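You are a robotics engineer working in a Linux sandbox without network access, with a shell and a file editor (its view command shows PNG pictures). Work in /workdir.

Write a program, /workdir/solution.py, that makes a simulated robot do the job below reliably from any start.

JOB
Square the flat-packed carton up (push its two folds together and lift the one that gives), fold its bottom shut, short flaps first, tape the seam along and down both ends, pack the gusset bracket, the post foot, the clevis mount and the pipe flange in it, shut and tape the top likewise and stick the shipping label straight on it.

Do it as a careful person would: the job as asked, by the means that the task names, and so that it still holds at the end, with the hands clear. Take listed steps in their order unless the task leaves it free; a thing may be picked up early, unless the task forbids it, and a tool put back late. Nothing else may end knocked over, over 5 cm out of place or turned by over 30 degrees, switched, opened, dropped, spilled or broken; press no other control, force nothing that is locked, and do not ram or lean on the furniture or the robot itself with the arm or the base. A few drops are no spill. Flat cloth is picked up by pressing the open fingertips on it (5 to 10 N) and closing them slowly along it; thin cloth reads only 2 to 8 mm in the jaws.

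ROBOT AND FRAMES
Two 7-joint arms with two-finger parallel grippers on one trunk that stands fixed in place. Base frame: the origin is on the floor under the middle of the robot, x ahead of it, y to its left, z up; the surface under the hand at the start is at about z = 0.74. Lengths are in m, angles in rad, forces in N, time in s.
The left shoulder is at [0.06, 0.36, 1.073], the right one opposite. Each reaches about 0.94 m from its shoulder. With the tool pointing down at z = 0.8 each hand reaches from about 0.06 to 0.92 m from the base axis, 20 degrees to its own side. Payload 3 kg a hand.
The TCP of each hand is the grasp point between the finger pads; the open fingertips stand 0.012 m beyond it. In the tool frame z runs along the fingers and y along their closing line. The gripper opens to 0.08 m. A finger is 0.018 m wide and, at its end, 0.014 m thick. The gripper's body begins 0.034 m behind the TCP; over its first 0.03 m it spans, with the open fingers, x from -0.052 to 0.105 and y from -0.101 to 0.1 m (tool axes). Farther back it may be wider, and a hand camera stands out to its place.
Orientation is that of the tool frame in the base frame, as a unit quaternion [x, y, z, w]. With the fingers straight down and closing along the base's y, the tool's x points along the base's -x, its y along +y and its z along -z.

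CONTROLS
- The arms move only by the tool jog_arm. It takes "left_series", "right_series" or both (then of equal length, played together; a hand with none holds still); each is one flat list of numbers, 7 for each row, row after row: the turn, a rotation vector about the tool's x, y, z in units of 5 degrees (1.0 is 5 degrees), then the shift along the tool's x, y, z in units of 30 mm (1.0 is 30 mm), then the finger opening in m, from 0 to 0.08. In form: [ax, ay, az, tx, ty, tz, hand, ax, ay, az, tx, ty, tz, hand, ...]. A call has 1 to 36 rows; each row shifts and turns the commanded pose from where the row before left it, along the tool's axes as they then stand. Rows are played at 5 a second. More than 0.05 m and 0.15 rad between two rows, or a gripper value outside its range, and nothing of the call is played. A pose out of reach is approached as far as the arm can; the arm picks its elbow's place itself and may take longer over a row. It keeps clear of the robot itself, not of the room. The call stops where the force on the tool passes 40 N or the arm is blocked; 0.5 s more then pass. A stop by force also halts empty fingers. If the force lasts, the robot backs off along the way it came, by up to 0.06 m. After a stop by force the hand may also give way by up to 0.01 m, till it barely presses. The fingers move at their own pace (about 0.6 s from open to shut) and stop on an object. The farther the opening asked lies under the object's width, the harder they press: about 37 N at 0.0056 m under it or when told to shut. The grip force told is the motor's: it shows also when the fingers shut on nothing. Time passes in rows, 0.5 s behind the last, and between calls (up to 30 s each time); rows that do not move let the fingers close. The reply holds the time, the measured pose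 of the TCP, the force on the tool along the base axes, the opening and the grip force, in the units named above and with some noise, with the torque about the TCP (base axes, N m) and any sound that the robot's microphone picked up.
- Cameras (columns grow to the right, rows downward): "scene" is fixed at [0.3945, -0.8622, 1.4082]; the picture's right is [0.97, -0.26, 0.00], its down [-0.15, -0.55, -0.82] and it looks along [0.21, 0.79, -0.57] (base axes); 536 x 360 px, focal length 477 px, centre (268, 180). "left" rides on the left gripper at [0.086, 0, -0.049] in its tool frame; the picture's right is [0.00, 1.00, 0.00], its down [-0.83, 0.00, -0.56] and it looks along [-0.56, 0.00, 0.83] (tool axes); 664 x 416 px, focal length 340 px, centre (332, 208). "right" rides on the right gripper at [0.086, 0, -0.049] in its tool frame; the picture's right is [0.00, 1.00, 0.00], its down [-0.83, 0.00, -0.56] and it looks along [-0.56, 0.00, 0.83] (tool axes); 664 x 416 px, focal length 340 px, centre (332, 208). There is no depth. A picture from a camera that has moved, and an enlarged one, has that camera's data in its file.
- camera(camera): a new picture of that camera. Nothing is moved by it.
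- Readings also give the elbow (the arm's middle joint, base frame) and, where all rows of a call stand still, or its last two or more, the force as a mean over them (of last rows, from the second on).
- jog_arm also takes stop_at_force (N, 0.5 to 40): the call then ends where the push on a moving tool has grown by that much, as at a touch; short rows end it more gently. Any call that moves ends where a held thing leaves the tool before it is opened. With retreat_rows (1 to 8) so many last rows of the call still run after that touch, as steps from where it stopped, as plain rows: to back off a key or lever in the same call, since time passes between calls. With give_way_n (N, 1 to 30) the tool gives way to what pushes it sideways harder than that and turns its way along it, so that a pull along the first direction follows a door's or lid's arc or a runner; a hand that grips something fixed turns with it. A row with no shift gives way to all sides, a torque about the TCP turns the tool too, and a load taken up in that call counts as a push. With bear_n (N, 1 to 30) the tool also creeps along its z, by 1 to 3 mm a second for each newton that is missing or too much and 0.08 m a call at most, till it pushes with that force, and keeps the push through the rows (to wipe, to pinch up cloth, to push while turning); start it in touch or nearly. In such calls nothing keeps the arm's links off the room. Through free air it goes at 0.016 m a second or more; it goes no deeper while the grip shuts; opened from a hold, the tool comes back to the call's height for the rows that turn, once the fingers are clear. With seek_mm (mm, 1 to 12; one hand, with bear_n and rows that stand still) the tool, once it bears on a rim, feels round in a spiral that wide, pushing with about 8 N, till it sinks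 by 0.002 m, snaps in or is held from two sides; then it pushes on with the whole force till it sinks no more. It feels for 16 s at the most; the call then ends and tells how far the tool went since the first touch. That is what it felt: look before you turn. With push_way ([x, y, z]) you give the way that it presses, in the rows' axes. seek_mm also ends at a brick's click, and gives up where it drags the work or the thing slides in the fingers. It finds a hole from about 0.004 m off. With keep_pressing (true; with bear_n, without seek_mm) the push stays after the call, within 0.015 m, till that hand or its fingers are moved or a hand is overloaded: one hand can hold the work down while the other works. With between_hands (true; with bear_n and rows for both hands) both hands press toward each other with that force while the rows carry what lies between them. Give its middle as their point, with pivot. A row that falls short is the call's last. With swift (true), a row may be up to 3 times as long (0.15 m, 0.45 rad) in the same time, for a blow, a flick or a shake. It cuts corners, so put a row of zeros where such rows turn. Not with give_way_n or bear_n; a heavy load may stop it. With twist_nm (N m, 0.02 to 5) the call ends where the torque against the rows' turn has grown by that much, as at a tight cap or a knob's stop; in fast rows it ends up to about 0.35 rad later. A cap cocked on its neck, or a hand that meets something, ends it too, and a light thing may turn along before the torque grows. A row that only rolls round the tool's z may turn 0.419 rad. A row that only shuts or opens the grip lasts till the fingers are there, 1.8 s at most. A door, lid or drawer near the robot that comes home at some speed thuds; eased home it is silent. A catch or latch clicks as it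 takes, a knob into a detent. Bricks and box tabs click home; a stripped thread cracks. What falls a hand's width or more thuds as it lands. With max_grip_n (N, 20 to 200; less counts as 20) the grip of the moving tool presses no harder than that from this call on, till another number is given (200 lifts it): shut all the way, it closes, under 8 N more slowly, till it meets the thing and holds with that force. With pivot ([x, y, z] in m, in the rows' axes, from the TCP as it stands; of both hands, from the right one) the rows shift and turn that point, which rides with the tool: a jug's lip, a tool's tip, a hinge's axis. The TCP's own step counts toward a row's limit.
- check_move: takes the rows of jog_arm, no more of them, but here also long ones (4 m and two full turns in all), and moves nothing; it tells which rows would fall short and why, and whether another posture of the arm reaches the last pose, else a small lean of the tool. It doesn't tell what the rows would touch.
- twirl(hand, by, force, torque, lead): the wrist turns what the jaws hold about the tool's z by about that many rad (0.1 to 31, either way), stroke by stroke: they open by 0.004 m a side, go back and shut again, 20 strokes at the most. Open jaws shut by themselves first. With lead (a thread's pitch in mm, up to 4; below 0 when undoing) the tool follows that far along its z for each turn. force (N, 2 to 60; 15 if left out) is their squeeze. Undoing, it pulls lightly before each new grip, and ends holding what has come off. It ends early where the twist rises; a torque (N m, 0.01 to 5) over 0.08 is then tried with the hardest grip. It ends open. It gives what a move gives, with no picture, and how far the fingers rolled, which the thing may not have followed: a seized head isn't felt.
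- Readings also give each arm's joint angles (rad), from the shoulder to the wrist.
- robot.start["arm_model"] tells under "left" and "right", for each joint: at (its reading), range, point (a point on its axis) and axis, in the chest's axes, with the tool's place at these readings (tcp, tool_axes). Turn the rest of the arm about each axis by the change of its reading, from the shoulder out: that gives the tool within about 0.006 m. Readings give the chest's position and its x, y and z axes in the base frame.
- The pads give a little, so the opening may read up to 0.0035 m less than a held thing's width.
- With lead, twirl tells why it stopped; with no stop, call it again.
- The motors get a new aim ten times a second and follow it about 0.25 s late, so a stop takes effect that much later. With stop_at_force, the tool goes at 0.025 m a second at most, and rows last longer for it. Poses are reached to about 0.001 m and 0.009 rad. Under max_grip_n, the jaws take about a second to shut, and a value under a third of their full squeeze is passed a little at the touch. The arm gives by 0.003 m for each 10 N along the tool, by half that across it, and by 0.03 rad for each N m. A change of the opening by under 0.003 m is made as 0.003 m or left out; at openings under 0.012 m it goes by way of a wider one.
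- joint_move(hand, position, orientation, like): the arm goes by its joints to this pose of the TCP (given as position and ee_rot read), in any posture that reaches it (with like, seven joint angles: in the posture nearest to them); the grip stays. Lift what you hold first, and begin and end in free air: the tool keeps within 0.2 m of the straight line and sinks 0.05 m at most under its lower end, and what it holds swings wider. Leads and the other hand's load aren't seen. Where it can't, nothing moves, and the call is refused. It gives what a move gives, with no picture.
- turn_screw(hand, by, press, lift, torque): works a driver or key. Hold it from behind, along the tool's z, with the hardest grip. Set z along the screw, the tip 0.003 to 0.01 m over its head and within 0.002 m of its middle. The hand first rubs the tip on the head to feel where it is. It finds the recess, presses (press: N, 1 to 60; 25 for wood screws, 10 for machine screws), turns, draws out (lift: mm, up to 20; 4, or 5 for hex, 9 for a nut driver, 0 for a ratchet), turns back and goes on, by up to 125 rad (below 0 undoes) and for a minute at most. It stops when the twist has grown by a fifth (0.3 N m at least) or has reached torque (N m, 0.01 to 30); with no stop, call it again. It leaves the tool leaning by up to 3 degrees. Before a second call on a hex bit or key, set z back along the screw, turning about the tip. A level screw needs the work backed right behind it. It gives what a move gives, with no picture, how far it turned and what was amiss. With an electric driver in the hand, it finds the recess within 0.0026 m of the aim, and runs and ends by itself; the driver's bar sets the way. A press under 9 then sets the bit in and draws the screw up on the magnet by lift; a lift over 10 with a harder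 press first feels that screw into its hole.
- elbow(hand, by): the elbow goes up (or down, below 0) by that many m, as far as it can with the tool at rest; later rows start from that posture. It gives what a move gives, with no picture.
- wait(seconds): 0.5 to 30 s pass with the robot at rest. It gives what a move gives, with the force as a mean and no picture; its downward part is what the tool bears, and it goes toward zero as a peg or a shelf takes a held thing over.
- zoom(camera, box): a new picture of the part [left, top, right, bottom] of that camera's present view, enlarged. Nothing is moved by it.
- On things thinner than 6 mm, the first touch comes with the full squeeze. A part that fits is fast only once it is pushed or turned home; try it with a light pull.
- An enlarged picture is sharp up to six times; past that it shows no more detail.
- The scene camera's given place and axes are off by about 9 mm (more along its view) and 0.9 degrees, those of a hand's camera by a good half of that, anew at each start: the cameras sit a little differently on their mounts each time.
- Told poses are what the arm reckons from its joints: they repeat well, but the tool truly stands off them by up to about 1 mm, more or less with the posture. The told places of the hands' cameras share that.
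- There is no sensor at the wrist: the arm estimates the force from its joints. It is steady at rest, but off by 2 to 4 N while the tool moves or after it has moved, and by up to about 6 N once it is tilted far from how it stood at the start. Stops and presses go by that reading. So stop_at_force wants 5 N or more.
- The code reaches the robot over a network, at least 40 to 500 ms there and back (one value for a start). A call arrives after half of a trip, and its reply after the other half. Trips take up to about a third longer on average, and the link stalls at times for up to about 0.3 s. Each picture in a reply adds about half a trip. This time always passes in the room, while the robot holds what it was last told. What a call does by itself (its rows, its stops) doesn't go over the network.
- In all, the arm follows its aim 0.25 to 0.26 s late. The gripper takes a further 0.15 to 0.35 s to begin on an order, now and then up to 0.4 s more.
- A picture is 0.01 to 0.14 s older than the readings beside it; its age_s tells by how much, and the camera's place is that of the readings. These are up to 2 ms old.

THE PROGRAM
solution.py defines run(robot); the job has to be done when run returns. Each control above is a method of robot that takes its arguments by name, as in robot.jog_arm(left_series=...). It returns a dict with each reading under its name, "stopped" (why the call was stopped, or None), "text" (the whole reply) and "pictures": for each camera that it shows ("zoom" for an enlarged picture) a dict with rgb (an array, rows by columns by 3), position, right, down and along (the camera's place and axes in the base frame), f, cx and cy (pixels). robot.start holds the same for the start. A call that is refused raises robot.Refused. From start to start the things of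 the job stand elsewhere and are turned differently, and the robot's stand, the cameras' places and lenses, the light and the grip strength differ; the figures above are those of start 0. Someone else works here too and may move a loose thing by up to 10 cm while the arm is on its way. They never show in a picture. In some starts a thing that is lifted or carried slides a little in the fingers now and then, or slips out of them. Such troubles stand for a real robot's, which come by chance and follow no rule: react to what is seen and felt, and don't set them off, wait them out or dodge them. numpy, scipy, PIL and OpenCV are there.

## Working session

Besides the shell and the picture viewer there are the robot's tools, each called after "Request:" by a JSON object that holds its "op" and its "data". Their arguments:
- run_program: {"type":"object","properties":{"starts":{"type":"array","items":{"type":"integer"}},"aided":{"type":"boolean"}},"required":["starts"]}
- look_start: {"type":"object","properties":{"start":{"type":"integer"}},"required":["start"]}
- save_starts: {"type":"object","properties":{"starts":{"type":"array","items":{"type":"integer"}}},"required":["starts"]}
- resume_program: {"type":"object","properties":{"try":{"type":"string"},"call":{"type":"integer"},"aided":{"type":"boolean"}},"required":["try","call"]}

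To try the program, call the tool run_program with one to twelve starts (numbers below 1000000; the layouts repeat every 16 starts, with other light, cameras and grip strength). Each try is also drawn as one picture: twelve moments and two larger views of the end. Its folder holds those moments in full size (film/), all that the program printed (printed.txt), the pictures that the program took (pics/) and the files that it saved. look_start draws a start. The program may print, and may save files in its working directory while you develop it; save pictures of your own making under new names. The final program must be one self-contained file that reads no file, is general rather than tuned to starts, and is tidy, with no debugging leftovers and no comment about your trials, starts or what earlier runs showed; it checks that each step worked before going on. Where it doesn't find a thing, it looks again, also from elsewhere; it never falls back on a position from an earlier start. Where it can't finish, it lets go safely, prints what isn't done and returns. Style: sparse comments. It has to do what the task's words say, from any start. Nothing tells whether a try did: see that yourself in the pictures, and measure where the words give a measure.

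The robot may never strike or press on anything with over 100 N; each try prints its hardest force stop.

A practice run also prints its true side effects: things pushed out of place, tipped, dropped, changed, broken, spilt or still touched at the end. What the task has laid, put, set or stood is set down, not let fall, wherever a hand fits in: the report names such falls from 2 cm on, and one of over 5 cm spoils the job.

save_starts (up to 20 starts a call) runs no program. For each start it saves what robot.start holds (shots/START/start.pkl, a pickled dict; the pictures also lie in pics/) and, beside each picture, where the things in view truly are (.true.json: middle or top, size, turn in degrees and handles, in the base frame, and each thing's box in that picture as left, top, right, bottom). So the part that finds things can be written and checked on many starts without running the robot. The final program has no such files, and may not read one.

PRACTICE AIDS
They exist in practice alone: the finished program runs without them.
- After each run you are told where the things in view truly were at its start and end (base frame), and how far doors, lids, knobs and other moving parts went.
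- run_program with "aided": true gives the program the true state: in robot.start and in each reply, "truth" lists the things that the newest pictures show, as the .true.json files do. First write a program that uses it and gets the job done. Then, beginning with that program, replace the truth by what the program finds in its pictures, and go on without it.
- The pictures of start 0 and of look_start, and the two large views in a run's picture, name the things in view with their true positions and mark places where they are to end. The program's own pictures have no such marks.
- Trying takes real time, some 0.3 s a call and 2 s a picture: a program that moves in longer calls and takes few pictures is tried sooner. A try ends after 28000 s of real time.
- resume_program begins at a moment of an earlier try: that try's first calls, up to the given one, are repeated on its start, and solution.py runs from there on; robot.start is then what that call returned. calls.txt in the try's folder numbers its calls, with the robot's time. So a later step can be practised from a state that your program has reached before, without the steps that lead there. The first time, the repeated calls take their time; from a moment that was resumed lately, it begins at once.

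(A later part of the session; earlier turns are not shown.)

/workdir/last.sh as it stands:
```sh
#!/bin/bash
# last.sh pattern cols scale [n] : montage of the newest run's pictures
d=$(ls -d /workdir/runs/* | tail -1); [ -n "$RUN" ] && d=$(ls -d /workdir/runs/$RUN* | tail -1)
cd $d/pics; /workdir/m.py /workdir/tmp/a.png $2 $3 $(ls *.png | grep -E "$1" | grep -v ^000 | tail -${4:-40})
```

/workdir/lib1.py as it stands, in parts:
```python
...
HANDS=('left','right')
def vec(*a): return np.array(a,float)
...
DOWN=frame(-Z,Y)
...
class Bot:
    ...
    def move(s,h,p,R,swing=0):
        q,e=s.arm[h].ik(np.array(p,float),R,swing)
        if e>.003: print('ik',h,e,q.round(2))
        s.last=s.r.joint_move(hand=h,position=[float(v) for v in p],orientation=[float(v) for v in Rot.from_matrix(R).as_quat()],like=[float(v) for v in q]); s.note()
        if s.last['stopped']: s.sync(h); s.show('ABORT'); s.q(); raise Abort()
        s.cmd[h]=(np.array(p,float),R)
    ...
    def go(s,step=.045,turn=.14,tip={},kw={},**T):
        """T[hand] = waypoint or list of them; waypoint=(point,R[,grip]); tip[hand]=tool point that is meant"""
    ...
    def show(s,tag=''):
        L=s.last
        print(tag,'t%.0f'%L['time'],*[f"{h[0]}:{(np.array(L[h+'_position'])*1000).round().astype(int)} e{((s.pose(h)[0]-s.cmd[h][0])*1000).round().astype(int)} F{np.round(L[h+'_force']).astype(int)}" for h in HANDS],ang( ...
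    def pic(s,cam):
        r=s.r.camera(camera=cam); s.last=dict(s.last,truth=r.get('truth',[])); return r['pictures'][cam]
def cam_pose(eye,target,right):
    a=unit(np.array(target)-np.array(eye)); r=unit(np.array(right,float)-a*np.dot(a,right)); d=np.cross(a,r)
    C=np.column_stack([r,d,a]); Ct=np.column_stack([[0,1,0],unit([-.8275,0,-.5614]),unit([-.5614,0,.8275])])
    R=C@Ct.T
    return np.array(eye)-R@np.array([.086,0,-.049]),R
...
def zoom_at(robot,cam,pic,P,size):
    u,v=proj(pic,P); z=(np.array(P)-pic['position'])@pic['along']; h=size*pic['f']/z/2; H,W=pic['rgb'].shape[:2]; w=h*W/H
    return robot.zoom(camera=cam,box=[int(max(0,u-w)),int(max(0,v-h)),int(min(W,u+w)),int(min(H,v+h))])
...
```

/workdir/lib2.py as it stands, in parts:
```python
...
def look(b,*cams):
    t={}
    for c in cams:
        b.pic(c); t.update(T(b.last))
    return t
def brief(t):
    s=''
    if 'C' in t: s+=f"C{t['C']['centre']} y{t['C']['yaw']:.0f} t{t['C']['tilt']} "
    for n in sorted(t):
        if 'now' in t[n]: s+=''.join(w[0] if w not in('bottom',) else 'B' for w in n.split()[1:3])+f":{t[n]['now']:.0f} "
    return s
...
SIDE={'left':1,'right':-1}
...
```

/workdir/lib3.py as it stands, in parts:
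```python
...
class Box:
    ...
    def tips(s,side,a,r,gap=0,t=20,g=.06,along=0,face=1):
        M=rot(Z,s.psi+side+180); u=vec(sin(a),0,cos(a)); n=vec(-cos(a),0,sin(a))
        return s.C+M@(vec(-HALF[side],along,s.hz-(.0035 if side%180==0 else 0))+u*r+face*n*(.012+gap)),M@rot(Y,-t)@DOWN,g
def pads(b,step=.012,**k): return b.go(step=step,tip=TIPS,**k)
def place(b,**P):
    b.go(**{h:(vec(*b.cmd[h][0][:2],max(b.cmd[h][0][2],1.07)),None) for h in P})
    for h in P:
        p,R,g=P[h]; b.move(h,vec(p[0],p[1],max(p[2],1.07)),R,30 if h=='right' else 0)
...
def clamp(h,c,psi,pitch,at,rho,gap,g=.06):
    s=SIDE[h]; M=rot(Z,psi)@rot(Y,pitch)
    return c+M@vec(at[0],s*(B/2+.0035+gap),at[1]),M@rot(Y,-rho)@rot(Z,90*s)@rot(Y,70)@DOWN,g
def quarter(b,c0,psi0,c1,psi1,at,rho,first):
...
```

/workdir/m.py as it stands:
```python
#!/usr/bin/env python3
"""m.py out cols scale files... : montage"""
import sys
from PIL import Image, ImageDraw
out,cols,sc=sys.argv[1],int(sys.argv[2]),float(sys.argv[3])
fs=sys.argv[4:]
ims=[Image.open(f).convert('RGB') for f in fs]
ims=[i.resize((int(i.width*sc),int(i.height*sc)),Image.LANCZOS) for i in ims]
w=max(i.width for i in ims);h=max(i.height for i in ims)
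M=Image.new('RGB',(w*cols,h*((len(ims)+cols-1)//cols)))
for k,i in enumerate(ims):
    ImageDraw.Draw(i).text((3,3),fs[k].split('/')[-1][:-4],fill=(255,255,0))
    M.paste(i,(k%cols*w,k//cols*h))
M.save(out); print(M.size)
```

Request:
{"op": "resume_program", "data": {"try": "034_start10", "call": 120, "aided": true}}

```text
start 10: the program ran to its end; ended at 301 s after 35 calls; force stops 0; side effects: none; picture: runs/035_start10/film.png
truly, at the start (base frame, m): flat-packed carton middle [0.64, -0.175, 0.742], turned -90.0 degrees; gusset bracket middle [0.517, 0.029, 0.759], turned -105.0 degrees; flat-packed carton inside top [0.595, -0.175, 0.818], turned -90.0 degrees; post foot middle [0.511, 0.21, 0.759], turned -106.0 degrees; clevis mount middle [0.642, 0.018, 0.759], turned -134.0 degrees; pipe flange middle [0.655, 0.166, 0.758], turned 30.0 degrees; shipping label middle [0.75, 0.06, 0.815], turned -90.0 degrees; flat-packed carton back wall middle [0.64, -0.325, 0.751], turned to 178.0 degrees (shut 90.0, open 0.0); flat-packed carton back bottom flap middle [0.551, -0.325, 0.751], turned to 0.0 degrees (shut 90.0, open 0.0); flat-packed carton back top flap middle [0.729, -0.325, 0.751], turned to 0.0 degrees (shut 90.0, open 0.0); flat-packed carton front bottom flap middle [0.551, -0.175, 0.742], turned to 0.0 degrees (shut 90.0, open 0.0); flat-packed carton left wall middle [0.64, -0.145, 0.748], turned to 2.0 degrees (shut 90.0, open 0.0); flat-packed carton left bottom flap middle [0.555, -0.145, 0.748], turned to 0.0 degrees (shut 90.0, open 0.0); small crate middle [0.71, 0.33, 0.777], turned 1.0 degrees; flat-packed carton front top flap middle [0.729, -0.175, 0.742], turned to 0.0 degrees (shut 90.0, open 0.0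); red tape gun middle [0.664, -0.573, 0.769], turned 5.0 degrees
truly, at the end (base frame, m): flat-packed carton middle [0.569, -0.249, 0.792], turned 153.0 degrees; gusset bracket middle [0.517, 0.029, 0.759], turned -105.0 degrees; flat-packed carton inside top [0.604, -0.18, 0.748], turned 153.0 degrees; post foot middle [0.511, 0.21, 0.759], turned -106.0 degrees; pipe flange middle [0.655, 0.166, 0.758], turned 30.0 degrees; shipping label middle [0.75, 0.06, 0.815], turned -90.0 degrees; flat-packed carton back top flap middle [0.633, -0.11, 0.881], turned to 1.2 degrees (shut 90.0, open 0.0); flat-packed carton front top flap middle [0.569, -0.249, 0.881], turned to 0.0 degrees (shut 90.0, open 0.0); flat-packed carton left top flap middle [0.697, -0.227, 0.877], turned to -1.0 degrees (shut 90.0, open 0.0); flat-packed carton right top flap middle [0.506, -0.131, 0.877], turned to 1.3 degrees (shut 90.0, open 0.0); flat-packed carton back wall middle [0.633, -0.109, 0.792], turned to 92.6 degrees (shut 90.0, open 0.0); flat-packed carton left wall middle [0.697, -0.227, 0.792], turned to 87.4 degrees (shut 90.0, open 0.0); label feeder middle [0.776, 0.06, 0.777], turned -90.0 degrees; flat-packed carton right wall middle [0.506, -0.131, 0.792], turned to 87.4 degrees (shut 90.0, open 0.0); flat-packed carton back bottom flap middle [0.616, -0.143, 0.742], turned to 90.1 degrees (shut 90.0, open 0.0); flat-packed carton front bottom flap middle [0.587, -0.215, 0.742], turned to 90.2 degrees (shut 90.0, open 0.0)
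truly, parts that move: flat-packed carton back wall turns from 90 (shut) to 0 (open) degrees: 178 at the start, 92.6 to 178 on the way, 92.6 at the end; flat-packed carton back bottom flap turns from 90 (shut) to 0 (open) degrees: 0 at the start, 0 to 90.3 on the way, 90.1 at the end; flat-packed carton back top flap turns from 90 (shut) to 0 (open) degrees: 0 at the start, 0 to 1.3 on the way, 1.2 at the end; flat-packed carton front bottom flap turns from 90 (shut) to 0 (open) degrees: 0 at the start, 0 to 90.3 on the way, 90.2 at the end; flat-packed carton left wall turns from 90 (shut) to 0 (open) degrees: 2 at the start, 2 to 87.4 on the way, 87.4 at the end; flat-packed carton left bottom flap turns from 90 (shut) to 0 (open) degrees: 0 at the start, 0 to 90 on the way, 89.8 at the end; flat-packed carton front top flap turns from 90 (shut) to 0 (open) degrees: 0 at the start, -0.1 to 0.1 on the way, 0 at the end; flat-packed carton right bottom flap turns from 90 (shut) to 0 (open) degrees: 90 at the start, 89.9 to 90 on the way, 89.9 at the end
s far along as the tool got
gun t246 l:[ 500  200 1100] e[ 0  0 -1] F[0 0 0] r:[ 605 -596  769] e[0 0 0] F[-1 -1  0] C[0.57, -0.249, 0.866] y-27 t90 bB:90 bw:93 fB:90 lB:90 lw:87 rB:90 rw:87 
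C[0.57, -0.249, 0.866] y-27 t90 bB:90 bw:93 fB:90 ft:0 lB:90 lt:-1 lw:87 rB:90 rt:1 rw:87 
by t264 l:[659 -82 863] e[ 0  0 -1] F[ 1  1 -1] r:[ 556 -284  863] e[-1 -1  0] F[-3 -8  0] C[0.57, -0.249, 0.866] y-27 t90 bB:90 bw:93 fB:90 lB:90 lt:-1 lw:87 rB:90 rw:87 
near t265 l:[652 -96 864] e[0 0 0] F[ 1  2 -1] r:[ 564 -269  863] e[0 0 0] F[-3 -6  0] C[0.57, -0.249, 0.866] y-27 t90 bB:90 bw:93 fB:90 lB:90 lt:-1 lw:87 rB:90 rw:87 
squeeze t266 l:[651 -99 863] e[2 3 0] F[ 2  6 -1] r:[ 567 -265  864] e[-1 -3  0] F[ -4 -12   0] C[0.57, -0.249, 0.866] y-27 t90 bB:90 bw:93 fB:90 lB:90 lt:-1 lw:87 rB:90 rw:87 
turned t274 l:[ 666 -105  891] e[2 4 0] F[ 3  5 -1] r:[ 599 -279  891] e[-1 -2  0] F[ -5 -11   1] C[0.601, -0.262, 0.886] y163 t91 bB:90 bw:93 fB:90 lB:90 lt:-1 lw:87 rB:90 rw:87 
down t277 l:[ 666 -105  846] e[2 3 2] F[3 7 4] r:[ 599 -279  845] e[-1 -3  1] F[ -4 -14   8] C[0.594, -0.26, 0.856] y147 t88 bB:90 bt:1 bw:93 fB:90 lB:90 lt:-1 lw:87 rB:90 rw:87 
free t279 l:[672 -86 844] e[ 0  1 -1] F[ 2 -1 -1] r:[ 591 -298  845] e[-1  0  0] F[-1 -4  1] C[0.558, -0.244, 0.848] y64 t87 bB:90 bt:1 bw:93 fB:90 lB:90 lw:87 rB:90 rt:1 rw:87 
by t283 l:[644 -75 898] e[0 1 0] F[ 4 -1 -2] r:[ 563 -288  898] e[-1 -1  0] F[-3 -5 -1] C[0.558, -0.244, 0.848] y64 t87 bB:90 bt:1 bw:93 fB:90 lB:90 lw:87 rB:90 rt:1 rw:87 
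near t284 l:[639 -90 897] e[ 0  1 -1] F[ 2  0 -1] r:[ 569 -273  898] e[ 0 -1  0] F[-3 -8  1] C[0.558, -0.244, 0.848] y64 t87 bB:90 bt:1 bw:93 fB:90 lB:90 lw:87 rB:90 rt:1 rw:87 
squeeze t286 l:[638 -92 898] e[2 5 0] F[5 6 0] r:[ 570 -269  898] e[-2 -3  1] F[ -4 -14   4] C[0.559, -0.243, 0.85] y64 t88 bB:90 bt:1 bw:93 fB:90 lB:90 lw:87 rB:90 rt:1 rw:87 
turned t293 l:[ 684 -116  890] e[ 1  4 -1] F[ 4  6 -2] r:[ 605 -285  890] e[-2 -3 -1] F[ -2 -11   2] C[0.57, -0.249, 0.88] y152 t86 bB:90 bt:1 bw:93 fB:90 lB:90 lw:87 rB:90 rt:1 rw:87 
down t296 l:[ 683 -116  823] e[ 1  4 -1] F[4 4 0] r:[ 605 -285  823] e[-2 -3 -1] F[ -4 -11   2] C[0.569, -0.249, 0.817] y153 t87 bB:90 bt:1 bw:93 fB:90 lB:90 lw:87 rB:90 rt:1 rw:87 
free t298 l:[692 -97 824] e[ 0  2 -1] F[1 0 0] r:[ 596 -304  824] e[-1 -1 -1] F[-3 -6  2] C[0.569, -0.249, 0.792] y153 t90 bB:90 bt:1 bw:93 fB:90 lB:90 lw:87 rB:90 rw:87 
C[0.569, -0.249, 0.792] y153 t90 bB:90 bt:1 bw:93 fB:90 ft:0 lB:90 lt:-1 lw:87 rB:90 rt:1 rw:87
```

```bash
cd /workdir && ./last.sh 'scene|right' 3 1.1 8
```

```text
(2190, 1371)
```

View /workdir/tmp/a.png

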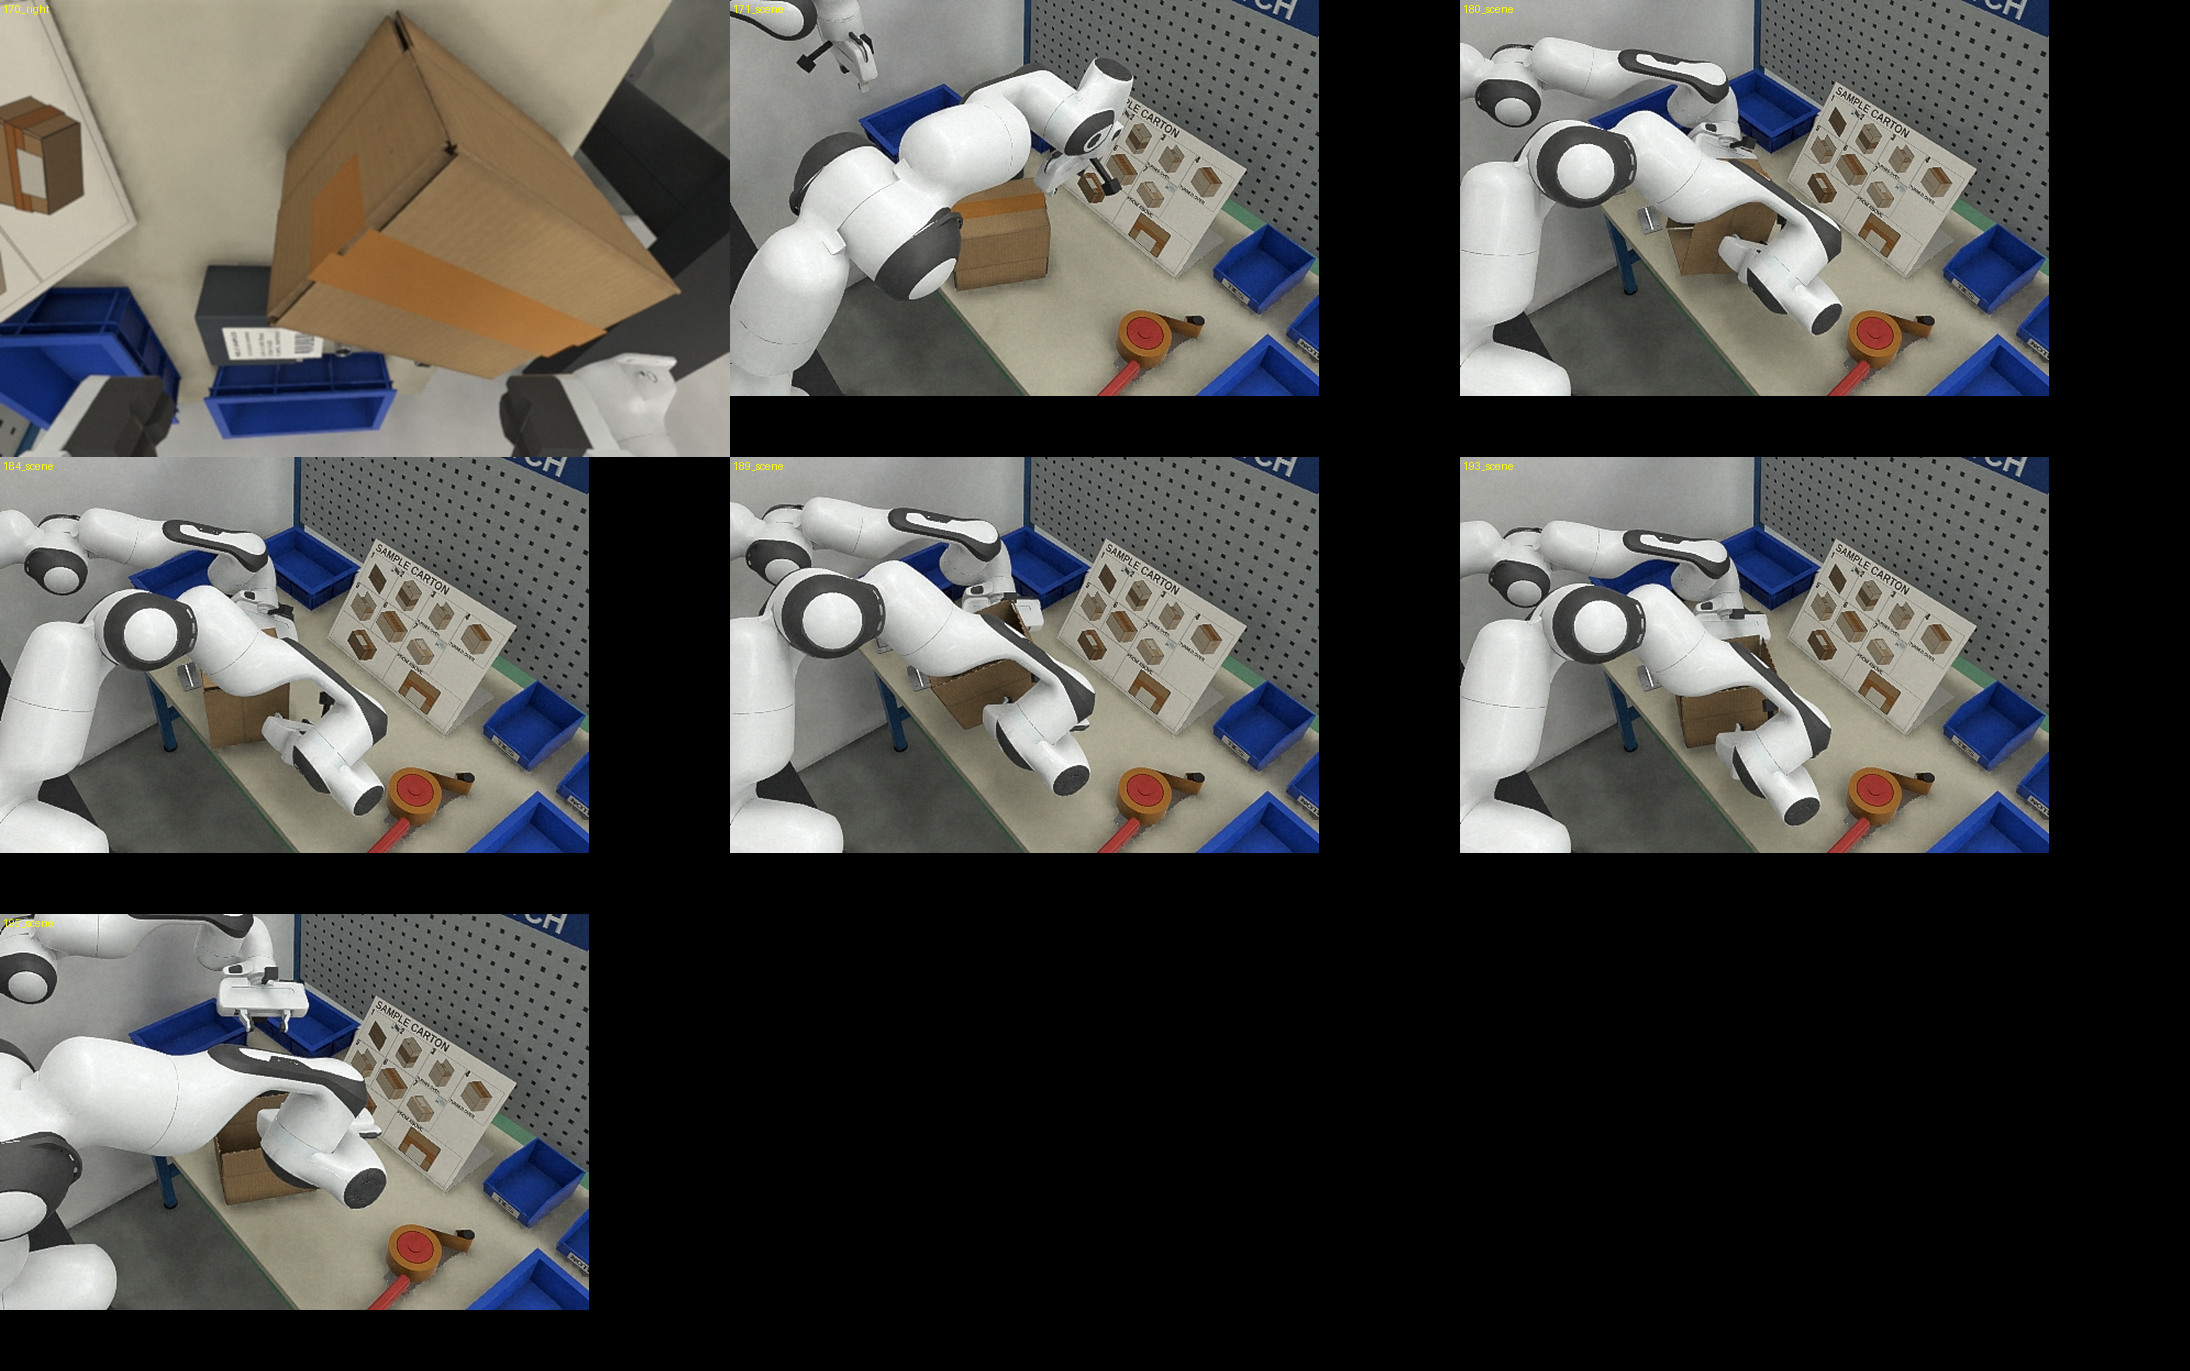

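```bash
cd /workdir
sed -i "s/M@rot(Y,-rho)@rot(Z,90\*s)@rot(Y,70)@DOWN,g$/M@rot(Y,-rho)@rot(Z,90*s)@rot(Y,70)@DOWN,g*(h=='right')/" lib3.py
cat >> lib3.py <<'E'
def spread2(b,x,sides,far=135):
    def P(*K): return {h:[x.tips(s,face=-1,**dict(k,t=k['t']*(.6 if s==0 else 1))) for k in K] for h,s in zip(HANDS,sides)}
    place(b,**{h:v[0] for h,v in P(dict(a=0,r=.15,gap=.01,t=18)).items()})
    pads(b,.03,**P(dict(a=0,r=.11,gap=.006,t=18),dict(a=0,r=.058,gap=.006,t=18)))
    pads(b,**P(*[dict(a=-a,r=.055,t=15+max(0,a-90)/4) for a in np.linspace(0,far,14)])); b.show('spread')
    pads(b,.02,**P(*[dict(a=-a,r=.055,t=15) for a in (100,80,50,30)],dict(a=-10,r=.15))); b.show('off')
E
cat > tmp/e17.py <<'E'
def main(robot):
    b=Bot(robot); x=Box((.601,-.179,0),-27,.843); look(b,'scene')
    spread2(b,x,(90,-90))
    spread2(b,x,(180,0))
    b.move('right',(.5,-.45,1.1),DOWN,20); b.move('left',(.55,.1,1.05),DOWN)
    print(brief(look(b,'scene')))
    for P,sz in (((.517,.029,.759),.1),((.511,.21,.759),.1),((.642,.018,.759),.1),((.655,.166,.758),.1)):
        P=vec(*P)
        for eye in (P+vec(0,0,.25),P+vec(-.17,0,.2)):
            p,R=cam_pose(eye,P,Y); b.go(left=(p,R)); zoom_at(robot,'left',b.pic('left'),P,sz)
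    P=vec(.72,.06,.815)
    for eye,r in ((P+vec(0,0,.25),Y),(P+vec(-.12,.14,.1),vec(1,1,0))):
        p,R=cam_pose(eye,P,r)
        try: b.move('left',p,R); zoom_at(robot,'left',b.pic('left'),P,.16)
        except robot.Refused as e: print(e)
    b.move('left',(.55,.1,1.1),DOWN)
E
cat lib1.py lib2.py lib3.py tmp/e17.py > solution.py; tail -1 runs/035_start10/calls.txt
```

```text
155 300.8 s camera
```

Request:
{"op": "resume_program", "data": {"try": "035_start10", "call": 155, "aided": true}}

```text
start 10: the program crashed; ended at 318 s after 6 calls; force stops 0; side effects: ship carton back top is still touched; ship carton front top is still touched; picture: runs/036_start10/film.png
truly, at the start (base frame, m): flat-packed carton middle [0.64, -0.175, 0.742], turned -90.0 degrees; gusset bracket middle [0.517, 0.029, 0.759], turned -105.0 degrees; flat-packed carton inside top [0.595, -0.175, 0.818], turned -90.0 degrees; post foot middle [0.511, 0.21, 0.759], turned -106.0 degrees; clevis mount middle [0.642, 0.018, 0.759], turned -134.0 degrees; pipe flange middle [0.655, 0.166, 0.758], turned 30.0 degrees; shipping label middle [0.75, 0.06, 0.815], turned -90.0 degrees; flat-packed carton back wall middle [0.64, -0.325, 0.751], turned to 178.0 degrees (shut 90.0, open 0.0); flat-packed carton back bottom flap middle [0.551, -0.325, 0.751], turned to 0.0 degrees (shut 90.0, open 0.0); flat-packed carton back top flap middle [0.729, -0.325, 0.751], turned to 0.0 degrees (shut 90.0, open 0.0); flat-packed carton front bottom flap middle [0.551, -0.175, 0.742], turned to 0.0 degrees (shut 90.0, open 0.0); flat-packed carton left wall middle [0.64, -0.145, 0.748], turned to 2.0 degrees (shut 90.0, open 0.0); flat-packed carton left bottom flap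 middle [0.555, -0.145, 0.748], turned to 0.0 degrees (shut 90.0, open 0.0); small crate middle [0.71, 0.33, 0.777], turned 1.0 degrees; flat-packed carton front top flap middle [0.729, -0.175, 0.742], turned to 0.0 degrees (shut 90.0, open 0.0); red tape gun middle [0.664, -0.573, 0.769], turned 5.0 degrees
truly, at the end (base frame, m): flat-packed carton middle [0.568, -0.248, 0.792], turned 153.0 degrees; gusset bracket middle [0.517, 0.029, 0.759], turned -105.0 degrees; post foot middle [0.511, 0.21, 0.759], turned -106.0 degrees; clevis mount middle [0.642, 0.018, 0.759], turned -134.0 degrees; pipe flange middle [0.655, 0.166, 0.758], turned 30.0 degrees; flat-packed carton front top flap middle [0.555, -0.272, 0.816], turned to -135.0 degrees (shut 90.0, open 0.0); flat-packed carton back top flap middle [0.645, -0.084, 0.817], turned to -133.7 degrees (shut 90.0, open 0.0); flat-packed carton back wall middle [0.632, -0.109, 0.792], turned to 92.6 degrees (shut 90.0, open 0.0); flat-packed carton front bottom flap middle [0.585, -0.214, 0.742], turned to 90.1 degrees (shut 90.0, open 0.0); flat-packed carton back bottom flap middle [0.615, -0.143, 0.742], turned to 90.1 degrees (shut 90.0, open 0.0); flat-packed carton left bottom flap middle [0.66, -0.211, 0.745], turned to 89.8 degrees (shut 90.0, open 0.0); flat-packed carton right bottom flap middle [0.539, -0.146, 0.745], turned to 89.8 degrees (shut 90.0, open 0.0); flat-packed carton left wall middle [0.695, -0.227, 0.792], turned to 87.4 degrees (shut 90.0, open 0.0); flat-packed carton right wall middle [0.505, -0.13, 0.792], turned to 87.4 degrees (shut 90.0, open 0.0); flat-packed carton left top flap middle [0.696, -0.228, 0.877], turned to -1.0 degrees (shut 90.0, open 0.0); flat-packed carton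 right top flap middle [0.506, -0.13, 0.877], turned to 1.2 degrees (shut 90.0, open 0.0)
truly, parts that move: flat-packed carton back wall turns from 90 (shut) to 0 (open) degrees: 178 at the start, 92.6 to 178 on the way, 92.6 at the end; flat-packed carton back bottom flap turns from 90 (shut) to 0 (open) degrees: 0 at the start, 0 to 90.3 on the way, 90.1 at the end; flat-packed carton back top flap turns from 90 (shut) to 0 (open) degrees: 0 at the start, -133.7 to 1.5 on the way, -133.7 at the end; flat-packed carton front bottom flap turns from 90 (shut) to 0 (open) degrees: 0 at the start, 0 to 90.3 on the way, 90.1 at the end; flat-packed carton left wall turns from 90 (shut) to 0 (open) degrees: 2 at the start, 2 to 87.4 on the way, 87.4 at the end; flat-packed carton left bottom flap turns from 90 (shut) to 0 (open) degrees: 0 at the start, 0 to 90 on the way, 89.8 at the end; flat-packed carton front top flap turns from 90 (shut) to 0 (open) degrees: 0 at the start, -135 to 0 on the way, -135 at the end; flat-packed carton left top flap turns from 90 (shut) to 0 (open) degrees: -1.2 at the start, -1.2 to -1 on the way, -1 at the end
spread t318 l:[660 -66 818] e[2 1 3] F[0 1 6] r:[ 545 -291  817] e[1 0 1] F[-1 -5  7] C[0.568, -0.248, 0.792] y153 t90 bB:90 bt:-134 bw:93 fB:90 ft:-135 lB:90 lw:87 rt:1 rw:87 
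Traceback (most recent call last):
  File "solution.py", line 136, in run
    try: main(robot)
         ~~~~^^^^^^^
  File "solution.py", line 306, in main
    spread2(b,x,(90,-90))
    ~~~~~~~^^^^^^^^^^^^^^
  File "solution.py", line 303, in spread2
    pads(b,.02,**P(*[dict(a=-a,r=.055,t=15) for a in (100,80,50,30)],dict(a=-10,r=.15))); b.show('off')
                 ~^^^^^^^^^^^^^^^^^^^^^^^^^^^^^^^^^^^^^^^^^^^^^^^^^^^^^^^^^^^^^^^^^^^^^
  File "solution.py", line 299, in P
    def P(*K): return {h:[x.tips(s,face=-1,**dict(k,t=k['t']*(.6 if s==0 else 1))) for k in K] for h,s in zip(HANDS,sides)}
                                                      ~^^^^^
KeyError: 't'
```

```bash
cd /workdir && ./last.sh 'zoom|scene' 4 0.7 11
```

```text
(1500, 251)
```

View /workdir/tmp/a.png

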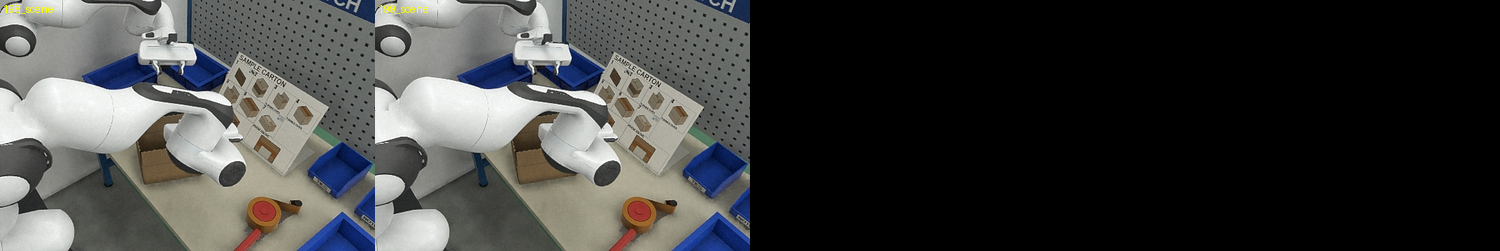

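```bash
cd /workdir && sed -i "s/k\['t'\]\*(.6/k.get('t',15)*(.6/" lib3.py; cat lib1.py lib2.py lib3.py tmp/e17.py > solution.py
```

```text
(no output)
```

Request:
{"op": "resume_program", "data": {"try": "035_start10", "call": 155, "aided": true}}

```text
start 10: the program crashed; ended at 323 s after 9 calls; force stops 0; side effects: none; picture: runs/037_start10/film.png
truly, at the start (base frame, m): flat-packed carton middle [0.64, -0.175, 0.742], turned -90.0 degrees; gusset bracket middle [0.517, 0.029, 0.759], turned -105.0 degrees; flat-packed carton inside top [0.595, -0.175, 0.818], turned -90.0 degrees; post foot middle [0.511, 0.21, 0.759], turned -106.0 degrees; clevis mount middle [0.642, 0.018, 0.759], turned -134.0 degrees; pipe flange middle [0.655, 0.166, 0.758], turned 30.0 degrees; shipping label middle [0.75, 0.06, 0.815], turned -90.0 degrees; flat-packed carton back wall middle [0.64, -0.325, 0.751], turned to 178.0 degrees (shut 90.0, open 0.0); flat-packed carton back bottom flap middle [0.551, -0.325, 0.751], turned to 0.0 degrees (shut 90.0, open 0.0); flat-packed carton back top flap middle [0.729, -0.325, 0.751], turned to 0.0 degrees (shut 90.0, open 0.0); flat-packed carton front bottom flap middle [0.551, -0.175, 0.742], turned to 0.0 degrees (shut 90.0, open 0.0); flat-packed carton left wall middle [0.64, -0.145, 0.748], turned to 2.0 degrees (shut 90.0, open 0.0); flat-packed carton left bottom flap middle [0.555, -0.145, 0.748], turned to 0.0 degrees (shut 90.0, open 0.0); small crate middle [0.71, 0.33, 0.777], turned 1.0 degrees; flat-packed carton front top flap middle [0.729, -0.175, 0.742], turned to 0.0 degrees (shut 90.0, open 0.0); red tape gun middle [0.664, -0.573, 0.769], turned 5.0 degrees
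truly, at the end (base frame, m): flat-packed carton middle [0.568, -0.25, 0.792], turned 153.0 degrees; gusset bracket middle [0.517, 0.029, 0.759], turned -105.0 degrees; flat-packed carton inside top [0.602, -0.181, 0.748], turned 153.0 degrees; post foot middle [0.511, 0.21, 0.759], turned -106.0 degrees; pipe flange middle [0.655, 0.166, 0.758], turned 30.0 degrees; shipping label middle [0.75, 0.06, 0.815], turned -90.0 degrees; flat-packed carton back top flap middle [0.647, -0.078, 0.857], turned to -68.3 degrees (shut 90.0, open 0.0); flat-packed carton front top flap middle [0.551, -0.282, 0.856], turned to -69.4 degrees (shut 90.0, open 0.0); flat-packed carton right top flap middle [0.505, -0.132, 0.877], turned to 1.2 degrees (shut 90.0, open 0.0); flat-packed carton left top flap middle [0.695, -0.228, 0.877], turned to -1.0 degrees (shut 90.0, open 0.0); flat-packed carton back wall middle [0.631, -0.11, 0.792], turned to 92.6 degrees (shut 90.0, open 0.0); flat-packed carton left wall middle [0.695, -0.228, 0.792], turned to 87.4 degrees (shut 90.0, open 0.0); flat-packed carton right wall middle [0.504, -0.132, 0.792], turned to 87.4 degrees (shut 90.0, open 0.0); flat-packed carton back bottom flap middle [0.614, -0.144, 0.742], turned to 90.1 degrees (shut 90.0, open 0.0); flat-packed carton front bottom flap middle [0.585, -0.216, 0.742], turned to 90.1 degrees (shut 90.0, open 0.0); flat-packed carton left bottom flap middle [0.66, -0.212, 0.746], turned to 89.8 degrees (shut 90.0, open 0.0)
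truly, parts that move: flat-packed carton back wall turns from 90 (shut) to 0 (open) degrees: 178 at the start, 92.6 to 178 on the way, 92.6 at the end; flat-packed carton back bottom flap turns from 90 (shut) to 0 (open) degrees: 0 at the start, 0 to 90.1 on the way, 90.1 at the end; flat-packed carton back top flap turns from 90 (shut) to 0 (open) degrees: 0 at the start, -133 to 1.2 on the way, -68.3 at the end; flat-packed carton front bottom flap turns from 90 (shut) to 0 (open) degrees: 0 at the start, 0 to 90.2 on the way, 90.1 at the end; flat-packed carton left wall turns from 90 (shut) to 0 (open) degrees: 2 at the start, 2 to 87.4 on the way, 87.4 at the end; flat-packed carton left bottom flap turns from 90 (shut) to 0 (open) degrees: 0 at the start, 0 to 89.8 on the way, 89.8 at the end; flat-packed carton front top flap turns from 90 (shut) to 0 (open) degrees: 0 at the start, -134.8 to 0 on the way, -69.4 at the end; flat-packed carton left top flap turns from 90 (shut) to 0 (open) degrees: -1 at the start, -1 to -1 on the way, -1 at the end
spread t318 l:[659 -67 818] e[1 0 3] F[0 0 6] r:[ 544 -292  817] e[ 0 -1  2] F[-2 -5  8] C[0.568, -0.249, 0.792] y153 t90 bB:90 bt:-133 bw:93 fB:90 ft:-135 lB:90 lw:87 rB:90 rw:87 
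off t321 l:[643 -96 995] e[ 0  1 -1] F[ 0  0 -1] r:[ 559 -261  996] e[0 0 0] F[-1 -2  0] C[0.568, -0.25, 0.792] y153 t90 bB:90 bt:-68 bw:93 fB:90 ft:-69 lB:90 lw:87 rt:1 rw:87 
Traceback (most recent call last):
  File "solution.py", line 136, in run
    try: main(robot)
         ~~~~^^^^^^^
  File "solution.py", line 307, in main
    spread2(b,x,(180,0))
    ~~~~~~~^^^^^^^^^^^^^
  File "solution.py", line 300, in spread2
    place(b,**{h:v[0] for h,v in P(dict(a=0,r=.15,gap=.01,t=18)).items()})
    ~~~~~^^^^^^^^^^^^^^^^^^^^^^^^^^^^^^^^^^^^^^^^^^^^^^^^^^^^^^^^^^^^^^^^^
  File "solution.py", line 225, in place
    p,R,g=P[h]; b.move(h,vec(p[0],p[1],max(p[2],1.07)),R,30 if h=='right' else 0)
                ~~~~~~^^^^^^^^^^^^^^^^^^^^^^^^^^^^^^^^^^^^^^^^^^^^^^^^^^^^^^^^^^^
  File "solution.py", line 50, in move
    s.last=s.r.joint_move(hand=h,position=[float(v) for v in p],orientation=[float(v) for v in Rot.from_matrix(R).as_quat()],like=[float(v) for v in q]); s.note()
           ~~~~~~~~~~~~~~^^^^^^^^^^^^^^^^^^^^^^^^^^^^^^^^^^^^^^^^^^^^^^^^^^^^^^^^^^^^^^^^^^^^^^^^^^^^^^^^^^^^^^^^^^^^^^^^^^^^^^^^^^^^^^^^^^^^^^^^^^^^^^^
Refused: it found no way there; nothing moved
```

```bash
cd /workdir && ./last.sh 'zoom|scene' 4 0.7 11
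```

```text
(1500, 251)
```

View /workdir/tmp/a.png

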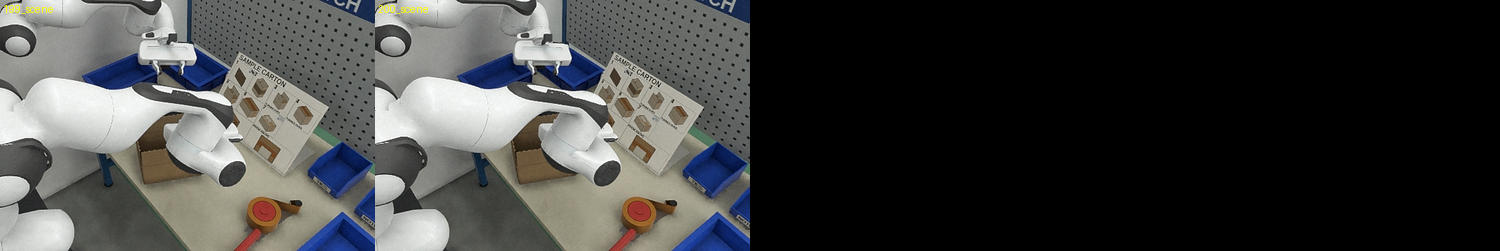

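```bash
cd /workdir && cat >> lib3.py <<'E'
def aside(h,p,mid=-.18,d=.22):
    s=SIDE[h]; return vec(p[0],mid+s*max(s*(p[1]-mid),d),max(p[2],1.07))
def place(b,**P):
    b.go(**{h:[(vec(*b.cmd[h][0][:2],max(b.cmd[h][0][2],1.05)),None),(aside(h,b.cmd[h][0]),None)] for h in P})
    for h in P:
        p,R,g=P[h]; b.move(h,aside(h,p),R,30 if h=='right' else 0)
    b.go(**{h:(vec(*P[h][0][:2],max(P[h][0][2],1.05)),P[h][1],P[h][2]) for h in P})
E
sed -i 's/^    spread2(b,x,(90,-90))$//' tmp/e17.py; cat lib1.py lib2.py lib3.py tmp/e17.py > solution.py; tail -3 runs/037_start10/calls.txt
```

```text
161 318.4 s jog_arm
162 321.3 s jog_arm
163 322.4 s jog_arm
```

Request:
{"op": "resume_program", "data": {"try": "037_start10", "call": 163, "aided": true}}

```text
start 10: the program ran to its end; ended at 362 s after 24 calls; force stops 0; side effects: none; picture: runs/038_start10/film.png
truly, at the start (base frame, m): flat-packed carton middle [0.64, -0.175, 0.742], turned -90.0 degrees; gusset bracket middle [0.517, 0.029, 0.759], turned -105.0 degrees; flat-packed carton inside top [0.595, -0.175, 0.818], turned -90.0 degrees; post foot middle [0.511, 0.21, 0.759], turned -106.0 degrees; clevis mount middle [0.642, 0.018, 0.759], turned -134.0 degrees; pipe flange middle [0.655, 0.166, 0.758], turned 30.0 degrees; shipping label middle [0.75, 0.06, 0.815], turned -90.0 degrees; flat-packed carton back wall middle [0.64, -0.325, 0.751], turned to 178.0 degrees (shut 90.0, open 0.0); flat-packed carton back bottom flap middle [0.551, -0.325, 0.751], turned to 0.0 degrees (shut 90.0, open 0.0); flat-packed carton back top flap middle [0.729, -0.325, 0.751], turned to 0.0 degrees (shut 90.0, open 0.0); flat-packed carton front bottom flap middle [0.551, -0.175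, 0.742], turned to 0.0 degrees (shut 90.0, open 0.0); flat-packed carton left wall middle [0.64, -0.145, 0.748], turned to 2.0 degrees (shut 90.0, open 0.0); flat-packed carton left bottom flap middle [0.555, -0.145, 0.748], turned to 0.0 degrees (shut 90.0, open 0.0); small crate middle [0.71, 0.33, 0.777], turned 1.0 degrees; flat-packed carton front top flap middle [0.729, -0.175, 0.742], turned to 0.0 degrees (shut 90.0, open 0.0); red tape gun middle [0.664, -0.573, 0.769], turned 5.0 degrees
truly, at the end (base frame, m): flat-packed carton middle [0.566, -0.248, 0.792], turned 151.0 degrees; gusset bracket middle [0.517, 0.029, 0.759], turned -105.0 degrees; post foot middle [0.511, 0.21, 0.759], turned -106.0 degrees; clevis mount middle [0.642, 0.018, 0.759], turned -134.0 degrees; pipe flange middle [0.655, 0.166, 0.758], turned 30.0 degrees; shipping label middle [0.75, 0.06, 0.815], turned -90.0 degrees; flat-packed carton back top flap middle [0.653, -0.08, 0.857], turned to -67.8 degrees (shut 90.0, open 0.0); label feeder middle [0.776, 0.06, 0.777], turned -90.0 degrees; flat-packed carton back wall middle [0.636, -0.111, 0.792], turned to 92.6 degrees (shut 90.0, open 0.0); flat-packed carton right top flap middle [0.476, -0.111, 0.853], turned to -69.1 degrees (shut 90.0, open 0.0); flat-packed carton back bottom flap middle [0.617, -0.145, 0.742], turned to 90.0 degrees (shut 90.0, open 0.0); flat-packed carton right wall middle [0.508, -0.127, 0.792], turned to 87.4 degrees (shut 90.0, open 0.0); flat-packed carton right bottom flap middle [0.542, -0.145, 0.746], turned to 89.8 degrees (shut 90.0, open 0.0); flat-packed carton left top flap middle [0.726, -0.248, 0.853], turned to -69.0 degrees (shut 90.0, open 0.0); flat-packed carton left wall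 middle [0.694, -0.232, 0.792], turned to 87.4 degrees (shut 90.0, open 0.0); flat-packed carton left bottom flap middle [0.66, -0.215, 0.746], turned to 89.8 degrees (shut 90.0, open 0.0)
truly, parts that move: flat-packed carton back wall turns from 90 (shut) to 0 (open) degrees: 178 at the start, 92.6 to 178 on the way, 92.6 at the end; flat-packed carton back bottom flap turns from 90 (shut) to 0 (open) degrees: 0 at the start, 0 to 90.1 on the way, 90 at the end; flat-packed carton back top flap turns from 90 (shut) to 0 (open) degrees: 0 at the start, -133 to 1.2 on the way, -67.8 at the end; flat-packed carton front bottom flap turns from 90 (shut) to 0 (open) degrees: 0 at the start, 0 to 90.2 on the way, 90.1 at the end; flat-packed carton left wall turns from 90 (shut) to 0 (open) degrees: 2 at the start, 2 to 87.4 on the way, 87.4 at the end; flat-packed carton left bottom flap turns from 90 (shut) to 0 (open) degrees: 0 at the start, 0 to 89.8 on the way, 89.8 at the end; flat-packed carton front top flap turns from 90 (shut) to 0 (open) degrees: 0 at the start, -134.8 to 0 on the way, -68.9 at the end; flat-packed carton left top flap turns from 90 (shut) to 0 (open) degrees: -1 at the start, -134.2 to -1 on the way, -69 at the end
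spread t338 l:[ 462 -109  813] e[-1 -1  2] F[-1 -1  3] r:[ 740 -250  814] e[1 0 2] F[ 0 -3  5] C[0.566, -0.248, 0.792] y151 t90 bB:90 bt:-68 bw:93 fB:90 lB:90 lt:-134 lw:87 rB:90 rt:-134 rw:87 
off t341 l:[ 492 -124  992] e[ 0  0 -1] F[1 0 0] r:[ 710 -234  993] e[0 0 1] F[-2 -1 -2] C[0.566, -0.248, 0.792] y151 t90 bB:90 bt:-68 bw:93 ft:-69 lB:90 lt:-69 lw:87 rB:90 rt:-69 rw:87 
C[0.566, -0.248, 0.792] y151 t90 bB:90 bt:-68 bw:93 ft:-69 lt:-69 rB:90 rt:-69 rw:87 
   > left hand out of reach, approached as far as the arm can: row 8 (row 8: the arm is stretched; short by 0.018 m and 0.035 rad)
ABORT t362 l:[672  29 920] e[0 0 0] F[ 0 -1 -1] r:[ 500 -450 1100] e[0 0 0] F[-2 -2  0] C[0.566, -0.248, 0.792] y151 t90 bB:90 bt:-68 bw:93 lt:-69 lw:87 rB:90 rt:-69 rw:87 
   q [0.38 1.24 0.14 0.44 0.12 1.96 0.48] [ 0.58 -0.43 -0.71  2.33 -0.29  1.16  0.04] [0.36 0.23 1.1 ] [ 0.03 -0.44  1.39]
```

```bash
cd /workdir && ./last.sh 'zoom|scene' 4 0.7 11
```

```text
(1856, 582)
```

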